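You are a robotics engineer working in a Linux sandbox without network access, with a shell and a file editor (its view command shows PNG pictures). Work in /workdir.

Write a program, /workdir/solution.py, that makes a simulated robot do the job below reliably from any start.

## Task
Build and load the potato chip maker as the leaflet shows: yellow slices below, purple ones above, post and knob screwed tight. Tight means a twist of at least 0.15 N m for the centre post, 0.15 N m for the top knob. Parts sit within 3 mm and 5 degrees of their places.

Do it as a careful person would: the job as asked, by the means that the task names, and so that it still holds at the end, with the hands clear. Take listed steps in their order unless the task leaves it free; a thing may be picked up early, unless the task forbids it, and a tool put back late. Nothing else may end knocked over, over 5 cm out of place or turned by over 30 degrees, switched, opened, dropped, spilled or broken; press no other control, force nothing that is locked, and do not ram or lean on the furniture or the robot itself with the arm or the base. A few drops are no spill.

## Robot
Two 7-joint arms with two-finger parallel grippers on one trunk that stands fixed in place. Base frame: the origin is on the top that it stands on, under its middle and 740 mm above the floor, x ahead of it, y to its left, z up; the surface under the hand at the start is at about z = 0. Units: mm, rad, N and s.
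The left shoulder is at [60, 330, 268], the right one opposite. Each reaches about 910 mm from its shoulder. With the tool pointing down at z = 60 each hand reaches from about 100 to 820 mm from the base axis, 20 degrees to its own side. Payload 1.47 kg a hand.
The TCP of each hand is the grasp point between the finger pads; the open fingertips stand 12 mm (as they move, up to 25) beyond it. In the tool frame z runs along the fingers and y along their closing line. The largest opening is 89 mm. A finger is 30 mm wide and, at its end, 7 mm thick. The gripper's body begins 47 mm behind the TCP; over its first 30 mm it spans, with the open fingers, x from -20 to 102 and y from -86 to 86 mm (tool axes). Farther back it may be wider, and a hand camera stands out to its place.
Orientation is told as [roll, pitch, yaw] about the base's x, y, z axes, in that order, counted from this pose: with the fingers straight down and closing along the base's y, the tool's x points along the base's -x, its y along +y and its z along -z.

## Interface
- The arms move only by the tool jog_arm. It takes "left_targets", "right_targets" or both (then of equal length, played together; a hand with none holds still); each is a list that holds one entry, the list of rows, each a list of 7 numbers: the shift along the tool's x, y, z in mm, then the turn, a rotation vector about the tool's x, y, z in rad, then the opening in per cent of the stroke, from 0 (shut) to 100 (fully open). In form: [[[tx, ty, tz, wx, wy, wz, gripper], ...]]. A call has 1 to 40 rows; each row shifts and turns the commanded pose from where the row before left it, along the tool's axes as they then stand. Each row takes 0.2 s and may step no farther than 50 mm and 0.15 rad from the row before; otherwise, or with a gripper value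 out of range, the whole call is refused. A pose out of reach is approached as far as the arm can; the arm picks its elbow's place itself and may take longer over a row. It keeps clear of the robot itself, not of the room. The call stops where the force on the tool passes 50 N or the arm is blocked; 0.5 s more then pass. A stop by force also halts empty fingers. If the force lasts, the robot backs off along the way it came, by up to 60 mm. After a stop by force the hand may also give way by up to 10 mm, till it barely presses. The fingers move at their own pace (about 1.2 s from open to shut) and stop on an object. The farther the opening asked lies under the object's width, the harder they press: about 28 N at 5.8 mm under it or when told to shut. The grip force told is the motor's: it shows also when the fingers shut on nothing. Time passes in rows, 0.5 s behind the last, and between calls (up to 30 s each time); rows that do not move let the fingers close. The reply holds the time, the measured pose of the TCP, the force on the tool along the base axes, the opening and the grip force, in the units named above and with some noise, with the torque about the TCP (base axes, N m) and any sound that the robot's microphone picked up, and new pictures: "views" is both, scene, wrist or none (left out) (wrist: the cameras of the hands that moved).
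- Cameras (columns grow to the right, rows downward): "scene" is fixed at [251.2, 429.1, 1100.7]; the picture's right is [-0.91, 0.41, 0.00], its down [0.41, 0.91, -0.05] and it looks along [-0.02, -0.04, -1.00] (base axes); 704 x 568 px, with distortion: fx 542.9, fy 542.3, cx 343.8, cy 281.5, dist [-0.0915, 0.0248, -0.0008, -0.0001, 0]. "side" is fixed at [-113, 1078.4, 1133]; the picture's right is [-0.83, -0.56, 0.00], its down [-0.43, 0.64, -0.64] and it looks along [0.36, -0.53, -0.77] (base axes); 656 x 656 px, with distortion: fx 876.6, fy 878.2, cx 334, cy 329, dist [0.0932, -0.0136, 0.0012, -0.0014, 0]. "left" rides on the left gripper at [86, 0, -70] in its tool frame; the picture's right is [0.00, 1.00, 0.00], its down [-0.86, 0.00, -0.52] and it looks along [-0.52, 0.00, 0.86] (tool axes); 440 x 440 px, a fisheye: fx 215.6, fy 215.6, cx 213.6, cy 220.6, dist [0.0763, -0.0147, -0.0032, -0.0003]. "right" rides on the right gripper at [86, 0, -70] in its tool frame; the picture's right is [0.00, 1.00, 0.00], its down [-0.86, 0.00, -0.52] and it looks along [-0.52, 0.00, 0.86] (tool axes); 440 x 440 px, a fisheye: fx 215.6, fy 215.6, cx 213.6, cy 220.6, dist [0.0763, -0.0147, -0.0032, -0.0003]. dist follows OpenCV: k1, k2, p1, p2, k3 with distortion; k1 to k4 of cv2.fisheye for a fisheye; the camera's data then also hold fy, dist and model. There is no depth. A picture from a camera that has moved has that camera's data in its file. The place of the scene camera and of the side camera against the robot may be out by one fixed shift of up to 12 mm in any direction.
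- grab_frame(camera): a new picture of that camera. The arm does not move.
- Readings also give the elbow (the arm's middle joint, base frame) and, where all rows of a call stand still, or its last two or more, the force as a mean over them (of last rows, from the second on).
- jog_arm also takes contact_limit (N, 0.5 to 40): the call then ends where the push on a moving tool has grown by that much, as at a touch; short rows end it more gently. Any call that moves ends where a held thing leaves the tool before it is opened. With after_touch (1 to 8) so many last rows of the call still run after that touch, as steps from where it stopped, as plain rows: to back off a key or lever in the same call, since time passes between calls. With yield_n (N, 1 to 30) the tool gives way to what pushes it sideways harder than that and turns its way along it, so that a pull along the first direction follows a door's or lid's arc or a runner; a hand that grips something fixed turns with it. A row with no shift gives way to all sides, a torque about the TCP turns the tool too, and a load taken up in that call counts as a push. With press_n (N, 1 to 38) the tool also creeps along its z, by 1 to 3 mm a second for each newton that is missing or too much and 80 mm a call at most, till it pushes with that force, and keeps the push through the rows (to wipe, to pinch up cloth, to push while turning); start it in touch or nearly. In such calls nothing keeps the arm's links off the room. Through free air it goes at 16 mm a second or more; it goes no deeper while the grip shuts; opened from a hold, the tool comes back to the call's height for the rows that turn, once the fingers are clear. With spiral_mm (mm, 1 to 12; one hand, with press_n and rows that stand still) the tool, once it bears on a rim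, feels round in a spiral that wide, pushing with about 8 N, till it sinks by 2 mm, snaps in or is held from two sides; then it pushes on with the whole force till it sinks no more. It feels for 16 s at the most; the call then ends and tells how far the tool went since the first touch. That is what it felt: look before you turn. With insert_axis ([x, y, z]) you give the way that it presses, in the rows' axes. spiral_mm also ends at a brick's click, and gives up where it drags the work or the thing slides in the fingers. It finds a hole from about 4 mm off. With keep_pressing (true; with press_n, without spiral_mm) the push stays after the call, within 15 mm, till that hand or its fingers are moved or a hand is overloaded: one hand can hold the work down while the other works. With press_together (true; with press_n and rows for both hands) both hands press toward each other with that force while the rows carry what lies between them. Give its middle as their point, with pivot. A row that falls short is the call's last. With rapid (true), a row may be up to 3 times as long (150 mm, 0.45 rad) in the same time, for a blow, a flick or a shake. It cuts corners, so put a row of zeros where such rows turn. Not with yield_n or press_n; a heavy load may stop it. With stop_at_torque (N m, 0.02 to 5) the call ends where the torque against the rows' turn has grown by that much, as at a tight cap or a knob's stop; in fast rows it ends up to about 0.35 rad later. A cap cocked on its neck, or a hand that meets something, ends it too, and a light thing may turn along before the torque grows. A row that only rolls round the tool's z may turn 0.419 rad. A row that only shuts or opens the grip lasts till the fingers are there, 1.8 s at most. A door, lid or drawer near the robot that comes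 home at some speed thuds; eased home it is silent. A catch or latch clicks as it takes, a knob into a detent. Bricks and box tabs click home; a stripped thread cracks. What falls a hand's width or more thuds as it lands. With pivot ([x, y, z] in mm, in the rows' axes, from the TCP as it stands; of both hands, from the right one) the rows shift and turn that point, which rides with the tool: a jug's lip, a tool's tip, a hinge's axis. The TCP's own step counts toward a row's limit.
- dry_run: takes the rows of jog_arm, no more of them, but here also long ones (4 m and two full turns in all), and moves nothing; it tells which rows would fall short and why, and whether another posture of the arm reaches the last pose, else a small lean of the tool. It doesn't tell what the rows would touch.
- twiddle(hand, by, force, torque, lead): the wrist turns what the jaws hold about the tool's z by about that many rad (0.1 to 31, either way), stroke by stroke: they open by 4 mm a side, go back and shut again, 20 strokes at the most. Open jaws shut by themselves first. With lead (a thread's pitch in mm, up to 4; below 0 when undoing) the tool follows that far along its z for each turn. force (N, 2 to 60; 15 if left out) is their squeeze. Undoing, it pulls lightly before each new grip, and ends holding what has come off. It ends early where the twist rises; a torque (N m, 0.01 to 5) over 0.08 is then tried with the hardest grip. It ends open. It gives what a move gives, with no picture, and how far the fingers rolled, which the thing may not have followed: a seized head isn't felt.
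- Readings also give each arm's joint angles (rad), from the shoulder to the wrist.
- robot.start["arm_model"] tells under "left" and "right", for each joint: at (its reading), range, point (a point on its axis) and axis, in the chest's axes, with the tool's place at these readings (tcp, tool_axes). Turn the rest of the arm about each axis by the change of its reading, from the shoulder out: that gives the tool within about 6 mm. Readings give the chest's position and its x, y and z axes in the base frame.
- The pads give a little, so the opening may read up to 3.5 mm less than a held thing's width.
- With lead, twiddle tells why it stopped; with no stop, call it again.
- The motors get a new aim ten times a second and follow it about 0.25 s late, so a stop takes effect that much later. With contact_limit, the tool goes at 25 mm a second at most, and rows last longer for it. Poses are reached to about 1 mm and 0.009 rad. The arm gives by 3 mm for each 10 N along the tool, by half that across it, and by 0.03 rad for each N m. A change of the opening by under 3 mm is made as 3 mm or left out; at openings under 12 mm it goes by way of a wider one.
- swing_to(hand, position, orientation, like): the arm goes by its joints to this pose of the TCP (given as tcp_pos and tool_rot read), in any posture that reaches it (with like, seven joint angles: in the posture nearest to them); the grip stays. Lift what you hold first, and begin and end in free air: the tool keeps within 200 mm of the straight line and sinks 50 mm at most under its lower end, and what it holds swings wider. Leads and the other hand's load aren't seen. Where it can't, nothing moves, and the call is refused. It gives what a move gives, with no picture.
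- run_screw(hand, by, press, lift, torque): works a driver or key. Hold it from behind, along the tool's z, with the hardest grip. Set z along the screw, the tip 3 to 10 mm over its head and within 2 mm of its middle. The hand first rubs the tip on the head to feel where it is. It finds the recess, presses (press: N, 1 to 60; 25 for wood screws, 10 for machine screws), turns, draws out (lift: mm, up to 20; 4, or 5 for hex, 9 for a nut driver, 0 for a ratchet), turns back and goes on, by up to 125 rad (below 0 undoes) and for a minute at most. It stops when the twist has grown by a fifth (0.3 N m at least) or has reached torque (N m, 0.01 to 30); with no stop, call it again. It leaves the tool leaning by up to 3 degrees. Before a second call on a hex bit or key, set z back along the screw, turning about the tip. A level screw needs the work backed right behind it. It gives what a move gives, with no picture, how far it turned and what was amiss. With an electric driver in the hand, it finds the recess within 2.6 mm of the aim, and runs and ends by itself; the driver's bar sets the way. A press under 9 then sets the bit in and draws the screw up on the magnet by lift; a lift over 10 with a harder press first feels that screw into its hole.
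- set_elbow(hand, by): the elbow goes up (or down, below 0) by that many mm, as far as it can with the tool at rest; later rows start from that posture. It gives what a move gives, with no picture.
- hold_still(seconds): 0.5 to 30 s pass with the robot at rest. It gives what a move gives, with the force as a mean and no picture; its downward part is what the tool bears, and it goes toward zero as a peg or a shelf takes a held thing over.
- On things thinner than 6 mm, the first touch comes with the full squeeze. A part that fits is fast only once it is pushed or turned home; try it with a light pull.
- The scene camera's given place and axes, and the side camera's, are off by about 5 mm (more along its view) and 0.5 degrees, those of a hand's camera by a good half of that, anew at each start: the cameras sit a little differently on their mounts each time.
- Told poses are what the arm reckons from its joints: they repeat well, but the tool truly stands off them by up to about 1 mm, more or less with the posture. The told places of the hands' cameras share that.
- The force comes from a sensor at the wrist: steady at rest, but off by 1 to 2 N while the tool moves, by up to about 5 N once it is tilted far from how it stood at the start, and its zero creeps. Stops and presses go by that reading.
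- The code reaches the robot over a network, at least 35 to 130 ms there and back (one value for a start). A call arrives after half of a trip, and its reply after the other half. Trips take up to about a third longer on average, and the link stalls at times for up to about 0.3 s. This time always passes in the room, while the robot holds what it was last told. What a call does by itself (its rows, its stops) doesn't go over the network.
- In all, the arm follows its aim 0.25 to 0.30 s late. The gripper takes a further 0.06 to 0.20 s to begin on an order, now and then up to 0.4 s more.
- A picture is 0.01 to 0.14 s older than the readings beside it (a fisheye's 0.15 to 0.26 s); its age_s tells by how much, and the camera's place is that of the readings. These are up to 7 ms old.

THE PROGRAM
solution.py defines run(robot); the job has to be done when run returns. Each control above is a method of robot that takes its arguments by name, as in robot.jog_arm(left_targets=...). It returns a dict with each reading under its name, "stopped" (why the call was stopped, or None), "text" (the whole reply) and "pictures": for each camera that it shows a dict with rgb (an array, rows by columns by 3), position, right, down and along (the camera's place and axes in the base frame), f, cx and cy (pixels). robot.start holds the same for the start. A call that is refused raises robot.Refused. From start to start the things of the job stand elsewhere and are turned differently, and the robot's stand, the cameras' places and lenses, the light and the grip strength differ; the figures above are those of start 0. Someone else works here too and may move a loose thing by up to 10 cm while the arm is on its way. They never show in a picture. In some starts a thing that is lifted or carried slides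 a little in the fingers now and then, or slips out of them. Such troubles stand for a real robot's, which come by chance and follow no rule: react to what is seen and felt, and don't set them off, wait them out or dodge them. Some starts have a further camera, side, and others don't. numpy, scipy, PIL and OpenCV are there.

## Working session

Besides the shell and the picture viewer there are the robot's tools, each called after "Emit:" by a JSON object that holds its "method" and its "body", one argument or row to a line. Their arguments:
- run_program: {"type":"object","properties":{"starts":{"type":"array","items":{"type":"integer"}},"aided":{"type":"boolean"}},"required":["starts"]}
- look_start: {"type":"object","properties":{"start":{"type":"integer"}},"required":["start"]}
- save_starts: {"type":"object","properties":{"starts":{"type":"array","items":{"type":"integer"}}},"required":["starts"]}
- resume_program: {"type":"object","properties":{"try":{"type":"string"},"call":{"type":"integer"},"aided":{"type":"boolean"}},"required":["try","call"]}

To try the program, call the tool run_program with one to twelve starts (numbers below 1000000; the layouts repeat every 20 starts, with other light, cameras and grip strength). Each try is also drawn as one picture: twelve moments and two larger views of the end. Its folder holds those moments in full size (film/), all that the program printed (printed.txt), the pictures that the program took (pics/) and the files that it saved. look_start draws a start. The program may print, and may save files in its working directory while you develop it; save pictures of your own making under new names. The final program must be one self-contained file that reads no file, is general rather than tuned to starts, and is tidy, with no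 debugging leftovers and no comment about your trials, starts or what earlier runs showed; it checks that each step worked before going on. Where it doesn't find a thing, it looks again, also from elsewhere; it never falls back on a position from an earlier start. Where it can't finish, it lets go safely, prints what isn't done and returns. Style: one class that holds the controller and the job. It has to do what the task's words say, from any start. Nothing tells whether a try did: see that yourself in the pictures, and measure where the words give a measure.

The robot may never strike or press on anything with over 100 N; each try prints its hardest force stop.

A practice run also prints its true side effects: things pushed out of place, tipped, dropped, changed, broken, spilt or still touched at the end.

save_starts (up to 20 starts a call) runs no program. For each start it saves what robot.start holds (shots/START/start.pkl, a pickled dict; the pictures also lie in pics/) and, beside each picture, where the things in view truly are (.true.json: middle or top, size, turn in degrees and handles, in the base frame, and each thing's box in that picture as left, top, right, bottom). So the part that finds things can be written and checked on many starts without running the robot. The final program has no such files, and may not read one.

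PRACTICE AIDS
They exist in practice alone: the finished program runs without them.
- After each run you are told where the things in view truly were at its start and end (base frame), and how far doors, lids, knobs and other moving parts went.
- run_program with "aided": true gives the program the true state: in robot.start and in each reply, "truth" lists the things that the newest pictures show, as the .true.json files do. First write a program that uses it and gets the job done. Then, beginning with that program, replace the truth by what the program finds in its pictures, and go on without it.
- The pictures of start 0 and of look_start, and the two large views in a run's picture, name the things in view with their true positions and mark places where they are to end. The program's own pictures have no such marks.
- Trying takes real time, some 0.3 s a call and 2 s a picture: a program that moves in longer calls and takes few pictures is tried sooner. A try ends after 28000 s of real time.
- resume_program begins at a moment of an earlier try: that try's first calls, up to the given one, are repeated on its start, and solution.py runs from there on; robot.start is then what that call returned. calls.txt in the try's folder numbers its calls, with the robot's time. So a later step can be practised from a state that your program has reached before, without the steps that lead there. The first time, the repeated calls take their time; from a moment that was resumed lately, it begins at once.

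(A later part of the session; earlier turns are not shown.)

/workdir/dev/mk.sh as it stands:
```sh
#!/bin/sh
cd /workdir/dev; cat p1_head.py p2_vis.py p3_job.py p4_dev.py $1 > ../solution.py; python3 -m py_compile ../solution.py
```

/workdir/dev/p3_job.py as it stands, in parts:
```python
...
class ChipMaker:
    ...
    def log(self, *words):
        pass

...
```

Emit:
{"method": "run_program", "body": {
  "starts": [825,816],
  "aided": true
}}

```text
start 825: the program ran to its end; ended at 514 s after 332 calls; force stops 0; side effects: none; picture: runs/090_start825/film.png
truly, at the start (base frame, mm): drip dish middle [281.0, 147.0, 21.0], turned 54.0 degrees; slotted ring middle [234.0, -209.0, 13.0], turned -93.0 degrees; yellow potato slice middle [173.0, 512.0, 28.0], turned -98.0 degrees; yellow potato slice middle [217.0, 506.0, 28.0], turned -98.0 degrees; yellow potato slice middle [260.0, 500.0, 28.0], turned -98.0 degrees; yellow potato slice middle [304.0, 494.0, 28.0], turned -98.0 degrees; yellow potato slice middle [348.0, 488.0, 28.0], turned -98.0 degrees; yellow potato slice middle [391.0, 482.0, 28.0], turned -98.0 degrees; slotted ring middle [390.0, -128.0, 13.0], turned -93.0 degrees; purple potato slice middle [184.0, 591.0, 28.0], turned -98.0 degrees; purple potato slice middle [228.0, 585.0, 28.0], turned -98.0 degrees; purple potato slice middle [271.0, 579.0, 28.0], turned -98.0 degrees; purple potato slice middle [315.0, 573.0, 28.0], turned -98.0 degrees; purple potato slice middle [358.0, 567.0, 28.0], turned -98.0 degrees; purple potato slice middle [402.0, 561.0, 28.0], turned -98.0 degrees; centre post middle [397.0, -259.0, 49.0], turned 87.0 degrees
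truly, at the end (base frame, mm): drip dish middle [281.0, 147.0, 21.0], turned 54.0 degrees; slotted ring middle [234.0, -209.0, 13.0], turned -93.0 degrees; yellow potato slice middle [173.0, 512.0, 28.0], turned -98.0 degrees; yellow potato slice middle [217.0, 506.0, 28.0], turned -98.0 degrees; yellow potato slice middle [260.0, 500.0, 28.0], turned -98.0 degrees; yellow potato slice middle [304.0, 494.0, 28.0], turned -98.0 degrees; yellow potato slice middle [348.0, 488.0, 28.0], turned -98.0 degrees; yellow potato slice middle [391.0, 482.0, 28.0], turned -98.0 degrees; slotted ring middle [390.0, -128.0, 13.0], turned -93.0 degrees; purple potato slice middle [184.0, 591.0, 28.0], turned -98.0 degrees; purple potato slice middle [228.0, 585.0, 28.0], turned -98.0 degrees; purple potato slice middle [271.0, 579.0, 28.0], turned -98.0 degrees; purple potato slice middle [315.0, 573.0, 28.0], turned -98.0 degrees; purple potato slice middle [358.0, 567.0, 28.0], turned -98.0 degrees; purple potato slice middle [402.0, 561.0, 28.0], turned -98.0 degrees; centre post middle [281.0, 147.0, 73.0], turned 142.0 degrees

start 816: the program ran to its end; ended at 522 s after 350 calls; force stops 0; side effects: none; picture: runs/090_start816/film.png
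truly, at the start (base frame, mm): drip dish middle [285.0, 307.0, 21.0], turned -11.0 degrees; slotted ring middle [167.0, -130.0, 13.0], turned -88.0 degrees; yellow potato slice middle [179.0, 522.0, 28.0], turned -81.0 degrees; yellow potato slice middle [222.0, 529.0, 28.0], turned -81.0 degrees; yellow potato slice middle [265.0, 536.0, 28.0], turned -81.0 degrees; yellow potato slice middle [309.0, 543.0, 28.0], turned -81.0 degrees; yellow potato slice middle [352.0, 550.0, 28.0], turned -81.0 degrees; yellow potato slice middle [396.0, 557.0, 28.0], turned -81.0 degrees; slotted ring middle [315.0, -36.0, 13.0], turned -88.0 degrees; purple potato slice middle [166.0, 601.0, 28.0], turned -81.0 degrees; purple potato slice middle [209.0, 608.0, 28.0], turned -81.0 degrees; purple potato slice middle [253.0, 615.0, 28.0], turned -81.0 degrees; purple potato slice middle [296.0, 622.0, 28.0], turned -81.0 degrees; purple potato slice middle [340.0, 629.0, 28.0], turned -81.0 degrees; purple potato slice middle [383.0, 636.0, 28.0], turned -81.0 degrees; centre post middle [334.0, -165.0, 49.0], turned 92.0 degrees
truly, at the end (base frame, mm): drip dish middle [286.0, 308.0, 21.0], turned -13.0 degrees; slotted ring middle [167.0, -130.0, 13.0], turned -88.0 degrees; yellow potato slice middle [179.0, 522.0, 28.0], turned -81.0 degrees; yellow potato slice middle [222.0, 529.0, 28.0], turned -81.0 degrees; yellow potato slice middle [265.0, 536.0, 28.0], turned -81.0 degrees; yellow potato slice middle [309.0, 543.0, 28.0], turned -81.0 degrees; yellow potato slice middle [352.0, 550.0, 28.0], turned -81.0 degrees; yellow potato slice middle [396.0, 557.0, 28.0], turned -81.0 degrees; slotted ring middle [315.0, -36.0, 13.0], turned -88.0 degrees; purple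 potato slice middle [166.0, 601.0, 28.0], turned -81.0 degrees; purple potato slice middle [209.0, 608.0, 28.0], turned -81.0 degrees; purple potato slice middle [253.0, 615.0, 28.0], turned -81.0 degrees; purple potato slice middle [296.0, 622.0, 28.0], turned -81.0 degrees; purple potato slice middle [340.0, 629.0, 28.0], turned -81.0 degrees; purple potato slice middle [383.0, 636.0, 28.0], turned -81.0 degrees; centre post middle [286.0, 308.0, 73.0], turned 150.0 degrees
```

```bash
cd /workdir && cp dev/final_v5.py solution.py; n=$(ls runs | tail -1 | cut -c1-3); for r in runs/${n}_*; do echo $r; grep -E "CURVE|SETBACK|Trace|sound" $r/log.txt | cut -c1-140; done
```

```text
runs/090_start816
[86 155.3] CURVE post -20.77 [0.08, 0.08, 0.08] [('dish', -12.0), ('post', 171.0)]
[90 159.4] CURVE post -18.88 [0.1, 0.09, 0.09] [('dish', -12.0), ('post', 169.0)]
[94 163.5] CURVE post -16.47 [0.11, 0.05, 0.04] [('dish', -12.0), ('post', 167.0)]
[98 167.6] CURVE post -14.18 [0.13, 0.12, 0.13] [('dish', -12.0), ('post', 164.0)]
[102 171.6] CURVE post -12.06 [0.14, 0.1, 0.09] [('dish', -12.0), ('post', 162.0)]
[106 175.7] CURVE post -9.88 [0.16, 0.12, 0.11] [('dish', -12.0), ('post', 160.0)]
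[110 179.8] CURVE post -7.7 [0.16, 0.14, 0.13] [('dish', -12.0), ('post', 158.0)]
[114 183.9] CURVE post -5.64 [0.2, 0.17, 0.14] [('dish', -12.0), ('post', 156.0)]
[118 188.2] CURVE post -3.35 [0.2, 0.19, 0.17] [('dish', -12.0), ('post', 154.0)]
[122 192.3] CURVE post -1.06 [0.19, 0.18, 0.17] [('dish', -12.0), ('post', 152.0)]
[126 196.4] CURVE post 0.95 [0.21, 0.19, 0.14] [('dish', -12.0), ('post', 150.0)]
[130 200.4] CURVE post 3.24 [0.26, 0.23, 0.22] [('dish', -12.0), ('post', 150.0)]
[134 204.5] CURVE post 5.42 [0.23, 0.19, 0.17] [('dish', -12.0), ('post', 150.0)]
[138 208.7] CURVE post 7.6 [0.21, 0.16, 0.13] [('dish', -12.0), ('post', 150.0)]
[142 212.7] CURVE post 9.54 [0.21, 0.16, 0.16] [('dish', -12.0), ('post', 150.0)]
[146 216.8] CURVE post 11.55 [0.26, 0.24, 0.17] [('dish', -12.0), ('post', 150.0)]
[150 220.9] CURVE post 13.61 [0.33, 0.31, 0.26] [('dish', -12.0), ('post', 150.0)]
[274 440.8] CURVE knob -20.51 [-0.01, -0.02, -0.02] [('dish', -13.0), ('post', 150.0)]
[278 444.9] CURVE knob -18.22 [0.03, 0.0, -0.01] [('dish', -13.0), ('post', 150.0)]
[282 449.0] CURVE knob -16.22 [0.03, 0.0, -0.04] [('dish', -13.0), ('post', 150.0)]
[286 453.1] CURVE knob -14.04 [0.04, 0.02, 0.0] [('dish', -13.0), ('post', 150.0)]
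[290 457.2] CURVE knob -11.98 [0.06, 0.03, 0.01] [('dish', -13.0), ('post', 150.0)]
[294 461.3] CURVE knob -9.63 [0.08, 0.06, 0.06] [('dish', -13.0), ('post', 150.0)]
[298 465.4] CURVE knob -7.74 [0.09, 0.07, 0.06] [('dish', -13.0), ('post', 150.0)]
[302 469.6] CURVE knob -5.33 [0.08, 0.05, 0.02] [('dish', -13.0), ('post', 150.0)]
[306 473.8] CURVE knob -3.67 [0.12, 0.07, 0.0] [('dish', -13.0), ('post', 150.0)]
[310 477.8] CURVE knob -1.38 [0.14, 0.09, 0.05] [('dish', -13.0), ('post', 150.0)]
[314 482.1] CURVE knob 0.34 [0.15, 0.14, 0.13] [('dish', -13.0), ('post', 150.0)]
[318 486.2] CURVE knob 2.81 [0.16, 0.16, 0.13] [('dish', -13.0), ('post', 150.0)]
[322 490.3] CURVE knob 4.93 [0.19, 0.15, 0.13] [('dish', -13.0), ('post', 150.0)]
[326 494.4] CURVE knob 7.16 [0.19, 0.15, 0.19] [('dish', -13.0), ('post', 150.0)]
[330 498.4] CURVE knob 9.34 [0.2, 0.17, 0.15] [('dish', -13.0), ('post', 150.0)]
[334 502.5] CURVE knob 11.4 [0.18, 0.15, 0.11] [('dish', -13.0), ('post', 150.0)]
[338 506.6] CURVE knob 13.18 [0.44, 0.32, 0.36] [('dish', -13.0), ('post', 150.0)]
runs/090_start825
[96 170.6] CURVE post -20.78 [0.07, 0.06, 0.03] [('dish', 54.0), ('post', 165.0)]
[100 174.7] CURVE post -18.77 [0.07, 0.04, 0.01] [('dish', 54.0), ('post', 163.0)]
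[104 178.8] CURVE post -16.59 [0.09, 0.04, 0.01] [('dish', 54.0), ('post', 160.0)]
[108 182.8] CURVE post -14.42 [0.11, 0.09, 0.05] [('dish', 54.0), ('post', 158.0)]
[112 186.9] CURVE post -12.41 [0.13, 0.1, 0.07] [('dish', 54.0), ('post', 156.0)]
[116 191.0] CURVE post -10.52 [0.15, 0.12, 0.1] [('dish', 54.0), ('post', 154.0)]
[120 195.2] CURVE post -8.17 [0.16, 0.15, 0.09] [('dish', 54.0), ('post', 152.0)]
[124 199.3] CURVE post -5.94 [0.19, 0.16, 0.12] [('dish', 54.0), ('post', 150.0)]
[128 203.4] CURVE post -3.82 [0.2, 0.16, 0.16] [('dish', 54.0), ('post', 148.0)]
[132 207.5] CURVE post -1.81 [0.19, 0.17, 0.14] [('dish', 54.0), ('post', 146.0)]
[136 211.6] CURVE post 0.19 [0.19, 0.18, 0.17] [('dish', 54.0), ('post', 144.0)]
[140 215.7] CURVE post 2.37 [0.2, 0.16, 0.16] [('dish', 54.0), ('post', 142.0)]
[144 219.8] CURVE post 4.49 [0.35, 0.29, 0.28] [('dish', 54.0), ('post', 142.0)]
[273 446.5] CURVE knob -20.86 [0.07, 0.02, -0.01] [('dish', 54.0), ('post', 142.0)]
[277 450.6] CURVE knob -18.91 [0.11, 0.08, 0.02] [('dish', 54.0), ('post', 142.0)]
[281 454.7] CURVE knob -16.73 [0.12, 0.07, 0.03] [('dish', 54.0), ('post', 142.0)]
[285 458.8] CURVE knob -14.67 [0.14, 0.08, 0.05] [('dish', 54.0), ('post', 142.0)]
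[289 462.9] CURVE knob -12.43 [0.14, 0.07, 0.01] [('dish', 54.0), ('post', 142.0)]
[293 467.0] CURVE knob -10.72 [0.15, 0.07, 0.04] [('dish', 54.0), ('post', 142.0)]
[297 471.2] CURVE knob -8.48 [0.19, 0.13, 0.06] [('dish', 54.0), ('post', 142.0)]
[301 475.4] CURVE knob -6.36 [0.18, 0.13, 0.07] [('dish', 54.0), ('post', 142.0)]
[305 479.6] CURVE knob -4.36 [0.2, 0.18, 0.15] [('dish', 54.0), ('post', 142.0)]
[309 483.6] CURVE knob -2.41 [0.2, 0.15, 0.14] [('dish', 54.0), ('post', 142.0)]
[313 487.7] CURVE knob -0.4 [0.2, 0.16, 0.13] [('dish', 54.0), ('post', 142.0)]
[317 491.9] CURVE knob 1.43 [0.27, 0.2, 0.2] [('dish', 54.0), ('post', 142.0)]
[321 495.9] CURVE knob 3.38 [0.41, 0.27, 0.17] [('dish', 54.0), ('post', 142.0)]
```

```bash
cd /workdir && cat > dev/_curve.py <<'EOF'

def dev_hook(job):
    old=job.roll; tot={'post':0,'knob':0}; done={}
    def roll(hand,rolls,**o):
        kind='knob' if 'knob' in job.gaps else 'post'; seat={'post':6*np.pi,'knob':12*np.pi}[kind]
        if kind in done: return 0.0,True
        if tot[kind]+sum(rolls)<seat-0.7:
            r,t=old(hand,rolls,**o); tot[kind]+=r; return r,t
        t0=tot[kind]
        tot[kind]+=old(hand,[0]*4+[(seat-0.7-t0)/20]*20,press_n=12)[0]
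        for i in range(26):
            tot[kind]+=old(hand,[0.025]*2,press_n=12,keep_pressing=True,views='both')[0]
            tr=[(t['name'][-4:],t.get('yaw'),t['centre'][2]) for t in job.state.get('truth') or [] if t['name'][-4:] in ('dish','post','knob','ring') and t['centre'][2]>15]
            m=[job.state[hand+'_moment'][2]]+[job.robot.hold_still(seconds=0.5)[hand+'_moment'][2] for _ in range(1)]
            job.log('CURVE',kind,float(np.degrees(tot[kind]-seat)),m,' '.join('%s %d z%d'%t for t in tr))
        done[kind]=1
        return tot[kind]-t0,True
    job.roll=roll
    plan=job.plan(); job.plan=lambda:[p for p in plan if p[1].__name__ in('calibrate','screw_on','put_ring')]
EOF
dev/mk.sh _curve.py
```

```text
(no output)
```

Emit:
{"method": "run_program", "body": {
  "starts": [816,836,822],
  "aided": true
}}

```text
start 816: the program ran to its end; ended at 630 s after 408 calls; force stops 0; side effects: none; picture: runs/091_start816/film.png
truly, at the start (base frame, mm): drip dish middle [285.0, 307.0, 21.0], turned -11.0 degrees; slotted ring middle [167.0, -130.0, 13.0], turned -88.0 degrees; yellow potato slice middle [179.0, 522.0, 28.0], turned -81.0 degrees; yellow potato slice middle [222.0, 529.0, 28.0], turned -81.0 degrees; yellow potato slice middle [265.0, 536.0, 28.0], turned -81.0 degrees; yellow potato slice middle [309.0, 543.0, 28.0], turned -81.0 degrees; yellow potato slice middle [352.0, 550.0, 28.0], turned -81.0 degrees; yellow potato slice middle [396.0, 557.0, 28.0], turned -81.0 degrees; slotted ring middle [315.0, -36.0, 13.0], turned -88.0 degrees; purple potato slice middle [166.0, 601.0, 28.0], turned -81.0 degrees; purple potato slice middle [209.0, 608.0, 28.0], turned -81.0 degrees; purple potato slice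 middle [253.0, 615.0, 28.0], turned -81.0 degrees; purple potato slice middle [296.0, 622.0, 28.0], turned -81.0 degrees; purple potato slice middle [340.0, 629.0, 28.0], turned -81.0 degrees; purple potato slice middle [383.0, 636.0, 28.0], turned -81.0 degrees; centre post middle [334.0, -165.0, 49.0], turned 92.0 degrees
truly, at the end (base frame, mm): drip dish middle [286.0, 309.0, 21.0], turned -12.0 degrees; slotted ring middle [287.0, 310.0, 95.0], turned -98.0 degrees; yellow potato slice middle [179.0, 522.0, 28.0], turned -81.0 degrees; yellow potato slice middle [222.0, 529.0, 28.0], turned -81.0 degrees; yellow potato slice middle [265.0, 536.0, 28.0], turned -81.0 degrees; yellow potato slice middle [309.0, 543.0, 28.0], turned -81.0 degrees; yellow potato slice middle [352.0, 550.0, 28.0], turned -81.0 degrees; yellow potato slice middle [396.0, 557.0, 28.0], turned -81.0 degrees; slotted ring middle [286.0, 309.0, 19.0], turned -32.0 degrees; purple potato slice middle [166.0, 601.0, 28.0], turned -81.0 degrees; purple potato slice middle [209.0, 608.0, 28.0], turned -81.0 degrees; purple potato slice middle [253.0, 615.0, 28.0], turned -81.0 degrees; purple potato slice middle [296.0, 622.0, 28.0], turned -81.0 degrees; purple potato slice middle [340.0, 629.0, 28.0], turned -81.0 degrees; purple potato slice middle [383.0, 636.0, 28.0], turned -81.0 degrees; centre post middle [286.0, 309.0, 72.0], turned 140.0 degrees
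Setback: the ring slipped out of the fingers.

start 836: the program ran to its end; ended at 624 s after 389 calls; force stops 0; side effects: none; picture: runs/091_start836/film.png
truly, at the start (base frame, mm): drip dish middle [285.0, 307.0, 21.0], turned -11.0 degrees; slotted ring middle [167.0, -130.0, 13.0], turned -88.0 degrees; yellow potato slice middle [179.0, 522.0, 28.0], turned -81.0 degrees; yellow potato slice middle [222.0, 529.0, 28.0], turned -81.0 degrees; yellow potato slice middle [265.0, 536.0, 28.0], turned -81.0 degrees; yellow potato slice middle [309.0, 543.0, 28.0], turned -81.0 degrees; yellow potato slice middle [352.0, 550.0, 28.0], turned -81.0 degrees; yellow potato slice middle [396.0, 557.0, 28.0], turned -81.0 degrees; slotted ring middle [315.0, -36.0, 13.0], turned -88.0 degrees; purple potato slice middle [166.0, 601.0, 28.0], turned -81.0 degrees; purple potato slice middle [209.0, 608.0, 28.0], turned -81.0 degrees; purple potato slice middle [253.0, 615.0, 28.0], turned -81.0 degrees; purple potato slice middle [296.0, 622.0, 28.0], turned -81.0 degrees; purple potato slice middle [340.0, 629.0, 28.0], turned -81.0 degrees; purple potato slice middle [383.0, 636.0, 28.0], turned -81.0 degrees; centre post middle [334.0, -165.0, 49.0], turned 92.0 degrees
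truly, at the end (base frame, mm): drip dish middle [287.0, 307.0, 21.0], turned -12.0 degrees; slotted ring middle [287.0, 308.0, 19.0], turned -97.0 degrees; yellow potato slice middle [179.0, 522.0, 28.0], turned -81.0 degrees; yellow potato slice middle [222.0, 529.0, 28.0], turned -81.0 degrees; yellow potato slice middle [265.0, 536.0, 28.0], turned -81.0 degrees; yellow potato slice middle [309.0, 543.0, 28.0], turned -81.0 degrees; yellow potato slice middle [352.0, 550.0, 28.0], turned -81.0 degrees; yellow potato slice middle [396.0, 557.0, 28.0], turned -81.0 degrees; slotted ring middle [287.0, 308.0, 95.0], turned -38.0 degrees; purple potato slice middle [166.0, 601.0, 28.0], turned -81.0 degrees; purple potato slice middle [209.0, 608.0, 28.0], turned -81.0 degrees; purple potato slice middle [253.0, 615.0, 28.0], turned -81.0 degrees; purple potato slice middle [296.0, 622.0, 28.0], turned -81.0 degrees; purple potato slice middle [340.0, 629.0, 28.0], turned -81.0 degrees; purple potato slice middle [383.0, 636.0, 28.0], turned -81.0 degrees; top knob middle [287.0, 307.0, 118.0], turned 130.0 degrees

start 822: the program ran to its end; ended at 657 s after 431 calls; force stops 0; side effects: none; picture: runs/091_start822/film.png
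truly, at the start (base frame, mm): drip dish middle [326.0, -33.0, 21.0], turned -166.0 degrees; slotted ring middle [243.0, -446.0, 13.0], turned -79.0 degrees; yellow potato slice middle [217.0, 249.0, 28.0], turned -85.0 degrees; yellow potato slice middle [261.0, 252.0, 28.0], turned -85.0 degrees; yellow potato slice middle [305.0, 256.0, 28.0], turned -85.0 degrees; yellow potato slice middle [349.0, 260.0, 28.0], turned -85.0 degrees; yellow potato slice middle [393.0, 263.0, 28.0], turned -85.0 degrees; yellow potato slice middle [436.0, 267.0, 28.0], turned -85.0 degrees; slotted ring middle [373.0, -328.0, 13.0], turned -79.0 degrees; purple potato slice middle [210.0, 328.0, 28.0], turned -85.0 degrees; purple potato slice middle [254.0, 332.0, 28.0], turned -85.0 degrees; purple potato slice middle [298.0, 336.0, 28.0], turned -85.0 degrees; purple potato slice middle [342.0, 339.0, 28.0], turned -85.0 degrees; purple potato slice middle [386.0, 343.0, 28.0], turned -85.0 degrees; purple potato slice middle [430.0, 347.0, 28.0], turned -85.0 degrees; centre post middle [413.0, -453.0, 49.0], turned 101.0 degrees
truly, at the end (base frame, mm): drip dish middle [327.0, -34.0, 21.0], turned -167.0 degrees; slotted ring middle [328.0, -34.0, 19.0], turned 37.0 degrees; yellow potato slice middle [217.0, 249.0, 28.0], turned -85.0 degrees; yellow potato slice middle [261.0, 252.0, 28.0], turned -85.0 degrees; yellow potato slice middle [305.0, 256.0, 28.0], turned -85.0 degrees; yellow potato slice middle [349.0, 260.0, 28.0], turned -85.0 degrees; yellow potato slice middle [393.0, 263.0, 28.0], turned -85.0 degrees; yellow potato slice middle [436.0, 267.0, 28.0], turned -85.0 degrees; slotted ring middle [327.0, -33.0, 95.0], turned -25.0 degrees; purple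 potato slice middle [210.0, 328.0, 28.0], turned -85.0 degrees; purple potato slice middle [254.0, 332.0, 28.0], turned -85.0 degrees; purple potato slice middle [298.0, 336.0, 28.0], turned -85.0 degrees; purple potato slice middle [342.0, 339.0, 28.0], turned -85.0 degrees; purple potato slice middle [386.0, 343.0, 28.0], turned -85.0 degrees; purple potato slice middle [430.0, 347.0, 28.0], turned -85.0 degrees; centre post middle [327.0, -34.0, 72.0], turned -180.0 degrees
Setback: the fingers missed the knob.
```

```bash
cd /workdir && cp dev/final_v5.py solution.py; n=$(ls runs | tail -1 | cut -c1-3); for r in runs/${n}_*; do echo $r; grep -E "CURVE|SETBACK|Trace|sound" $r/log.txt | sed 's/CURVE //' | cut -c1-140; done
```

```text
runs/091_start816
[17 29.8] SETBACK the ring slipped out of the fingers
[139 238.0] post -37.21 [0.03, 0.03] dish -12 z21 ring -32 z19 post -171 z73
[141 240.2] post -34.4 [0.03, 0.03] dish -12 z21 ring -32 z19 post -174 z73
[143 242.3] post -31.48 [0.03, 0.03] dish -12 z21 ring -32 z19 post -177 z73
[145 244.5] post -28.79 [0.03, 0.03] dish -12 z21 ring -32 z19 post -179 z73
[147 246.7] post -25.98 [0.03, 0.03] dish -12 z21 ring -32 z19 post 178 z73
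[149 248.9] post -22.83 [0.03, -0.01] dish -12 z21 ring -32 z19 post 175 z73
[151 251.2] post -20.02 [0.04, 0.03] dish -12 z21 ring -32 z19 post 172 z73
[153 253.3] post -17.33 [0.03, 0.02] dish -12 z21 ring -32 z19 post 169 z73
[155 255.5] post -14.29 [0.03, -0.01] dish -12 z21 ring -32 z19 post 166 z73
[157 257.7] post -11.48 [0.03, 0.01] dish -12 z21 ring -32 z19 post 163 z73
[159 259.8] post -8.68 [0.03, 0.03] dish -12 z21 ring -32 z19 post 160 z73
[161 262.0] post -5.81 [0.02, 0.01] dish -12 z21 ring -32 z19 post 157 z73
[163 264.2] post -3.12 [0.03, -0.02] dish -12 z21 ring -32 z19 post 155 z73
[165 266.3] post -0.2 [0.02, 0.02] dish -12 z21 ring -32 z19 post 152 z73
[167 268.5] post 2.78 [0.08, -0.02] dish -12 z21 ring -32 z19 post 149 z73
[169 270.7] post 5.08 [0.19, 0.16] dish -12 z21 ring -32 z19 post 147 z73
[171 272.8] post 8.0 [0.27, 0.21] dish -12 z21 ring -32 z19 post 145 z73
[173 275.0] post 10.8 [0.27, 0.19] dish -12 z21 ring -32 z19 post 145 z73
[175 277.2] post 13.61 [0.24, 0.17] dish -12 z21 ring -32 z19 post 145 z73
[177 279.3] post 16.48 [0.23, 0.19] dish -12 z21 ring -32 z19 post 145 z73
[179 281.5] post 19.52 [0.3, 0.3] dish -12 z21 ring -32 z19 post 145 z73
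[181 283.7] post 22.22 [0.27, 0.24] dish -12 z21 ring -32 z19 post 145 z73
[183 285.8] post 24.91 [0.43, 0.25] dish -12 z21 ring -32 z19 post 144 z73
[185 288.0] post 27.83 [0.36, 0.27] dish -12 z21 ring -32 z19 post 144 z73
[187 290.2] post 30.81 [0.33, 0.19] dish -12 z21 ring -32 z19 post 144 z73
[189 292.4] post 33.9 [0.28, 0.22] dish -12 z21 ring -32 z19 post 144 z73
[345 559.3] knob -37.69 [0.03, 0.0] dish -12 z21 ring -88 z95 ring -32 z19 post 144 z72
[347 561.4] knob -34.71 [0.03, 0.02] dish -12 z21 ring -88 z95 ring -32 z19 post 144 z72
[349 563.6] knob -32.02 [0.03, 0.01] dish -12 z21 ring -88 z95 ring -32 z19 post 144 z72
[351 565.8] knob -28.98 [0.03, -0.02] dish -12 z21 ring -88 z95 ring -32 z19 post 144 z72
[353 567.9] knob -26.17 [0.01, -0.01] dish -12 z21 ring -88 z95 ring -32 z19 post 144 z72
[355 570.1] knob -23.36 [0.02, -0.03] dish -12 z21 ring -88 z95 ring -32 z19 post 144 z72
[357 572.2] knob -20.56 [0.03, -0.02] dish -12 z21 ring -88 z95 ring -32 z19 post 144 z72
[359 574.4] knob -17.75 [0.02, -0.02] dish -12 z21 ring -88 z95 ring -32 z19 post 144 z72
[361 576.6] knob -14.6 [0.0, -0.02] dish -12 z21 ring -88 z95 ring -32 z19 post 144 z72
[363 578.7] knob -12.08 [0.03, -0.02] dish -12 z21 ring -88 z95 ring -32 z19 post 144 z72
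[365 580.9] knob -9.1 [0.01, -0.01] dish -12 z21 ring -88 z95 ring -32 z19 post 144 z72
[367 583.0] knob -6.29 [0.03, -0.01] dish -12 z21 ring -88 z95 ring -32 z19 post 144 z72
[369 585.2] knob -3.48 [0.03, 0.01] dish -12 z21 ring -86 z95 ring -32 z19 post 150 z73
[371 587.4] knob -0.5 [0.08, 0.01] dish -12 z21 ring -88 z95 ring -32 z19 post 147 z73
[373 589.5] knob 2.13 [0.06, 0.02] dish -12 z21 ring -89 z95 ring -32 z19 post 146 z73
[375 591.7] knob 5.23 [0.08, 0.03] dish -12 z21 ring -91 z95 ring -32 z19 post 145 z72
[377 593.9] knob 7.92 [0.13, 0.03] dish -12 z21 ring -91 z95 ring -32 z19 post 145 z72
[379 596.0] knob 10.73 [0.13, 0.06] dish -12 z21 ring -92 z95 ring -32 z19 post 144 z72
[381 598.2] knob 13.53 [0.16, 0.08] dish -12 z21 ring -93 z95 ring -32 z19 post 143 z72
[383 600.4] knob 16.23 [0.18, 0.15] dish -12 z21 ring -94 z95 ring -32 z19 post 143 z72
[385 602.6] knob 19.03 [0.24, 0.17] dish -12 z21 ring -95 z95 ring -32 z19 post 142 z72
[387 604.7] knob 22.08 [0.26, 0.18] dish -12 z21 ring -96 z95 ring -32 z19 post 142 z72
[389 606.9] knob 24.72 [0.33, 0.15] dish -12 z21 ring -96 z95 ring -32 z19 post 141 z72
[391 609.1] knob 27.69 [0.3, 0.1] dish -12 z21 ring -97 z95 ring -32 z19 post 141 z72
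[393 611.2] knob 30.5 [0.34, 0.13] dish -12 z21 ring -97 z95 ring -32 z19 post 140 z72
[395 613.4] knob 33.19 [0.35, 0.18] dish -12 z21 ring -98 z95 ring -32 z19 post 140 z72
runs/091_start822
[137 227.8] post -37.72 [0.01, 0.02] dish -166 z21 ring 37 z19 post -132 z73
[139 229.9] post -34.69 [0.04, 0.03] dish -166 z21 ring 37 z19 post -135 z73
[141 232.1] post -31.82 [0.02, 0.02] dish -166 z21 ring 37 z19 post -138 z73
[143 234.2] post -29.12 [0.03, 0.03] dish -166 z21 ring 37 z19 post -141 z73
[145 236.4] post -26.08 [0.02, 0.03] dish -166 z21 ring 37 z19 post -144 z73
[147 238.6] post -23.22 [0.02, 0.02] dish -166 z21 ring 37 z19 post -147 z73
[149 240.7] post -20.3 [0.03, 0.02] dish -166 z21 ring 37 z19 post -150 z73
[151 242.8] post -17.49 [0.03, 0.02] dish -166 z21 ring 37 z19 post -152 z73
[153 245.0] post -14.91 [0.02, 0.01] dish -166 z21 ring 37 z19 post -155 z73
[155 247.1] post -11.99 [0.03, 0.02] dish -166 z21 ring 37 z19 post -158 z73
[157 249.4] post -8.89 [0.03, 0.03] dish -166 z21 ring 37 z19 post -161 z73
[159 251.6] post -6.2 [0.02, 0.02] dish -166 z21 ring 37 z19 post -164 z73
[161 253.7] post -3.16 [0.02, 0.02] dish -166 z21 ring 37 z19 post -167 z73
[163 255.9] post -0.47 [0.03, 0.03] dish -166 z21 ring 37 z19 post -170 z73
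[165 258.0] post 2.22 [0.15, 0.01] dish -166 z21 ring 37 z19 post -172 z73
[167 260.1] post 4.91 [0.27, 0.05] dish -166 z21 ring 37 z19 post -175 z73
[169 262.3] post 7.61 [0.38, 0.16] dish -166 z21 ring 37 z19 post -176 z73
[171 264.4] post 10.3 [0.31, 0.13] dish -166 z21 ring 37 z19 post -176 z73
[173 266.8] post 13.51 [0.24, 0.13] dish -166 z21 ring 37 z19 post -176 z73
[175 269.0] post 16.2 [0.25, 0.05] dish -166 z21 ring 37 z19 post -176 z73
[177 271.1] post 19.18 [0.17, 0.01] dish -166 z21 ring 37 z19 post -176 z73
[179 273.2] post 21.87 [0.31, 0.14] dish -166 z21 ring 37 z19 post -176 z73
[181 275.4] post 24.28 [0.34, 0.37] dish -166 z21 ring 37 z19 post -176 z73
[183 277.5] post 27.26 [0.38, 0.22] dish -166 z21 ring 37 z19 post -176 z73
[185 279.7] post 30.53 [0.4, 0.32] dish -166 z21 ring 37 z19 post -177 z73
[187 281.8] post 33.39 [0.33, 0.18] dish -166 z21 ring 37 z19 post -177 z73
[243 360.8] SETBACK the fingers missed the knob
[369 586.4] knob -37.35 [0.03, 0.03] dish -167 z21 ring 37 z19 ring -20 z95 post -177 z72
[371 588.6] knob -34.55 [0.01, 0.01] dish -167 z21 ring 37 z19 ring -20 z95 post -177 z72
[373 590.7] knob -31.85 [0.02, 0.01] dish -167 z21 ring 37 z19 ring -20 z95 post -177 z72
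[375 592.9] knob -28.64 [0.02, 0.01] dish -167 z21 ring 37 z19 ring -20 z95 post -177 z72
[377 595.0] knob -25.83 [0.03, 0.02] dish -167 z21 ring 37 z19 ring -20 z95 post -177 z72
[379 597.1] knob -22.9 [0.01, 0.02] dish -167 z21 ring 37 z19 ring -20 z95 post -177 z72
[381 599.3] knob -20.04 [0.02, 0.02] dish -167 z21 ring 37 z19 ring -20 z95 post -177 z72
[383 601.4] knob -17.46 [0.02, 0.02] dish -167 z21 ring 37 z19 ring -20 z95 post -177 z72
[385 603.5] knob -14.42 [0.03, 0.02] dish -167 z21 ring 37 z19 ring -20 z95 post -177 z72
[387 605.7] knob -11.62 [0.07, 0.04] dish -167 z21 ring 37 z19 ring -20 z95 post -177 z72
[389 607.8] knob -8.75 [0.07, 0.04] dish -167 z21 ring 37 z19 ring -20 z95 post -177 z72
[391 610.0] knob -6.23 [0.08, 0.05] dish -167 z21 ring 37 z19 ring -21 z95 post -177 z72
[393 612.1] knob -3.25 [0.12, 0.07] dish -167 z21 ring 37 z19 ring -21 z95 post -177 z72
[395 614.2] knob -0.33 [0.13, 0.07] dish -167 z21 ring 37 z19 ring -21 z95 post -178 z72
[397 616.4] knob 2.19 [0.19, 0.09] dish -167 z21 ring 37 z19 ring -22 z95 post -178 z72
[399 618.5] knob 5.17 [0.2, 0.1] dish -167 z21 ring 37 z19 ring -22 z95 post -178 z72
[401 620.7] knob 7.75 [0.22, 0.13] dish -167 z21 ring 37 z19 ring -23 z95 post -179 z72
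[403 623.1] knob 10.79 [0.24, 0.11] dish -167 z21 ring 37 z19 ring -23 z95 post -179 z72
[405 625.2] knob 13.77 [0.17, 0.11] dish -167 z21 ring 37 z19 ring -24 z95 post -179 z72
[407 627.4] knob 16.52 [0.15, 0.09] dish -167 z21 ring 37 z19 ring -24 z95 post -179 z72
[409 629.6] knob 19.44 [0.14, 0.07] dish -167 z21 ring 37 z19 ring -24 z95 post -179 z72
[411 631.7] knob 22.07 [0.16, 0.14] dish -167 z21 ring 37 z19 ring -24 z95 post -180 z72
[413 634.0] knob 25.17 [0.17, 0.09] dish -167 z21 ring 37 z19 ring -25 z95 post -180 z72
[415 636.1] knob 27.86 [0.16, 0.07] dish -167 z21 ring 37 z19 ring -25 z95 post -180 z72
[417 638.3] knob 31.07 [0.1, 0.04] dish -167 z21 ring 37 z19 ring -25 z95 post -180 z72
[419 640.4] knob 33.88 [0.13, 0.1] dish -167 z21 ring 37 z19 ring -25 z95 post -180 z72
runs/091_start836
[119 210.8] post -37.38 [0.03, 0.03] dish -11 z21 ring -95 z19 post -171 z73
[121 213.1] post -34.29 [0.03, 0.03] dish -11 z21 ring -95 z19 post -174 z73
[123 215.4] post -31.53 [0.03, 0.02] dish -11 z21 ring -95 z19 post -177 z73
[125 217.7] post -28.78 [0.03, 0.03] dish -11 z21 ring -95 z19 post -180 z73
[127 220.0] post -26.03 [0.03, 0.03] dish -11 z21 ring -95 z19 post 177 z73
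[129 222.2] post -23.0 [0.03, 0.03] dish -11 z21 ring -95 z19 post 174 z73
[131 224.5] post -20.31 [0.03, 0.03] dish -11 z21 ring -95 z19 post 172 z73
[133 226.8] post -17.21 [0.03, 0.03] dish -11 z21 ring -95 z19 post 169 z73
[135 229.1] post -14.29 [0.03, 0.03] dish -11 z21 ring -95 z19 post 166 z73
[137 231.4] post -11.71 [0.03, 0.03] dish -11 z21 ring -95 z19 post 163 z73
[139 233.7] post -8.62 [0.03, 0.0] dish -11 z21 ring -95 z19 post 160 z73
[141 236.0] post -5.69 [0.02, 0.03] dish -11 z21 ring -95 z19 post 157 z73
[143 238.3] post -2.94 [0.03, 0.01] dish -11 z21 ring -95 z19 post 154 z73
[145 240.5] post -0.02 [0.03, 0.0] dish -11 z21 ring -95 z19 post 151 z73
[147 242.8] post 2.5 [-0.01, 0.1] dish -11 z21 ring -95 z19 post 149 z73
[149 245.1] post 5.08 [0.25, 0.11] dish -11 z21 ring -95 z19 post 146 z73
[151 247.4] post 7.83 [0.41, 0.31] dish -11 z21 ring -95 z19 post 144 z73
[153 249.7] post 10.69 [0.38, 0.2] dish -11 z21 ring -95 z19 post 144 z73
[155 252.0] post 13.67 [0.31, 0.19] dish -11 z21 ring -95 z19 post 144 z73
[157 254.3] post 16.76 [0.28, 0.23] dish -11 z21 ring -95 z19 post 144 z73
[159 256.7] post 19.58 [0.22, 0.25] dish -11 z21 ring -96 z19 post 144 z73
[161 259.0] post 22.22 [0.43, 0.44] dish -11 z21 ring -96 z19 post 144 z73
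[163 261.3] post 24.68 [0.47, 0.35] dish -11 z21 ring -96 z19 post 144 z73
[165 263.6] post 27.6 [0.48, 0.43] dish -11 z21 ring -96 z19 post 143 z73
[167 265.8] post 30.7 [0.46, 0.2] dish -11 z21 ring -96 z19 post 143 z73
[169 268.1] post 33.51 [0.35, 0.25] dish -11 z21 ring -96 z19 post 143 z73
[328 551.1] knob -37.36 [0.03, 0.0] dish -12 z21 ring -96 z19 ring -33 z95 post 142 z72
[330 553.3] knob -34.32 [0.05, -0.01] dish -12 z21 ring -96 z19 ring -33 z95 post 142 z72
[332 555.6] knob -31.57 [0.04, 0.0] dish -12 z21 ring -96 z19 ring -33 z95 post 142 z72
[334 557.9] knob -28.65 [0.03, -0.01] dish -12 z21 ring -96 z19 ring -33 z95 post 142 z72
[336 560.2] knob -26.07 [0.05, 0.0] dish -12 z21 ring -96 z19 ring -33 z95 post 142 z72
[338 562.5] knob -23.03 [0.04, 0.0] dish -12 z21 ring -96 z19 ring -33 z95 post 142 z72
[340 564.8] knob -20.23 [0.03, 0.01] dish -12 z21 ring -96 z19 ring -33 z95 post 142 z72
[342 567.0] knob -17.25 [0.04, 0.02] dish -12 z21 ring -96 z19 ring -33 z95 post 142 z72
[344 569.3] knob -14.44 [0.04, 0.02] dish -12 z21 ring -96 z19 ring -33 z95 post 142 z72
[346 571.6] knob -11.52 [0.04, 0.03] dish -12 z21 ring -96 z19 ring -33 z95 post 142 z72
[348 573.9] knob -8.42 [0.05, 0.03] dish -12 z21 ring -96 z19 ring -33 z95 post 142 z72
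[350 576.2] knob -5.73 [0.01, 0.0] dish -12 z21 ring -96 z19 ring -30 z95 post 144 z72
[352 578.4] knob -3.15 [0.06, 0.02] dish -12 z21 ring -96 z19 ring -30 z95 post 144 z72
[354 580.7] knob -0.23 [0.08, 0.04] dish -12 z21 ring -96 z19 ring -30 z95 post 144 z72
[356 583.0] knob 2.75 [0.1, 0.05] dish -12 z21 ring -96 z19 ring -30 z95 post 144 z72
[358 585.3] knob 5.56 [0.12, 0.05] dish -12 z21 ring -96 z19 ring -31 z95 post 144 z72
[360 587.6] knob 8.25 [0.17, 0.09] dish -12 z21 ring -96 z19 ring -32 z95 post 143 z72
[362 589.9] knob 11.17 [0.2, 0.11] dish -12 z21 ring -96 z19 ring -33 z95 post 142 z72
[364 592.1] knob 13.92 [0.23, 0.08] dish -12 z21 ring -96 z19 ring -34 z95 post 142 z72
[366 594.4] knob 16.56 [0.22, 0.1] dish -12 z21 ring -96 z19 ring -34 z95 post 141 z72
[368 596.7] knob 19.38 [0.28, 0.06] dish -12 z21 ring -96 z19 ring -35 z95 post 141 z72
[370 599.1] knob 22.36 [0.23, 0.15] dish -12 z21 ring -96 z19 ring -36 z95 post 140 z72
[372 601.4] knob 24.88 [0.32, 0.22] dish -12 z21 ring -96 z19 ring -36 z95 post 140 z72
[374 603.7] knob 27.46 [0.37, 0.25] dish -12 z21 ring -96 z19 ring -37 z95 post 140 z72
[376 606.0] knob 30.78 [0.4, 0.22] dish -12 z21 ring -97 z19 ring -38 z95 post 139 z72
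[378 608.3] knob 33.53 [0.29, 0.08] dish -12 z21 ring -97 z19 ring -38 z95 post 139 z72
```

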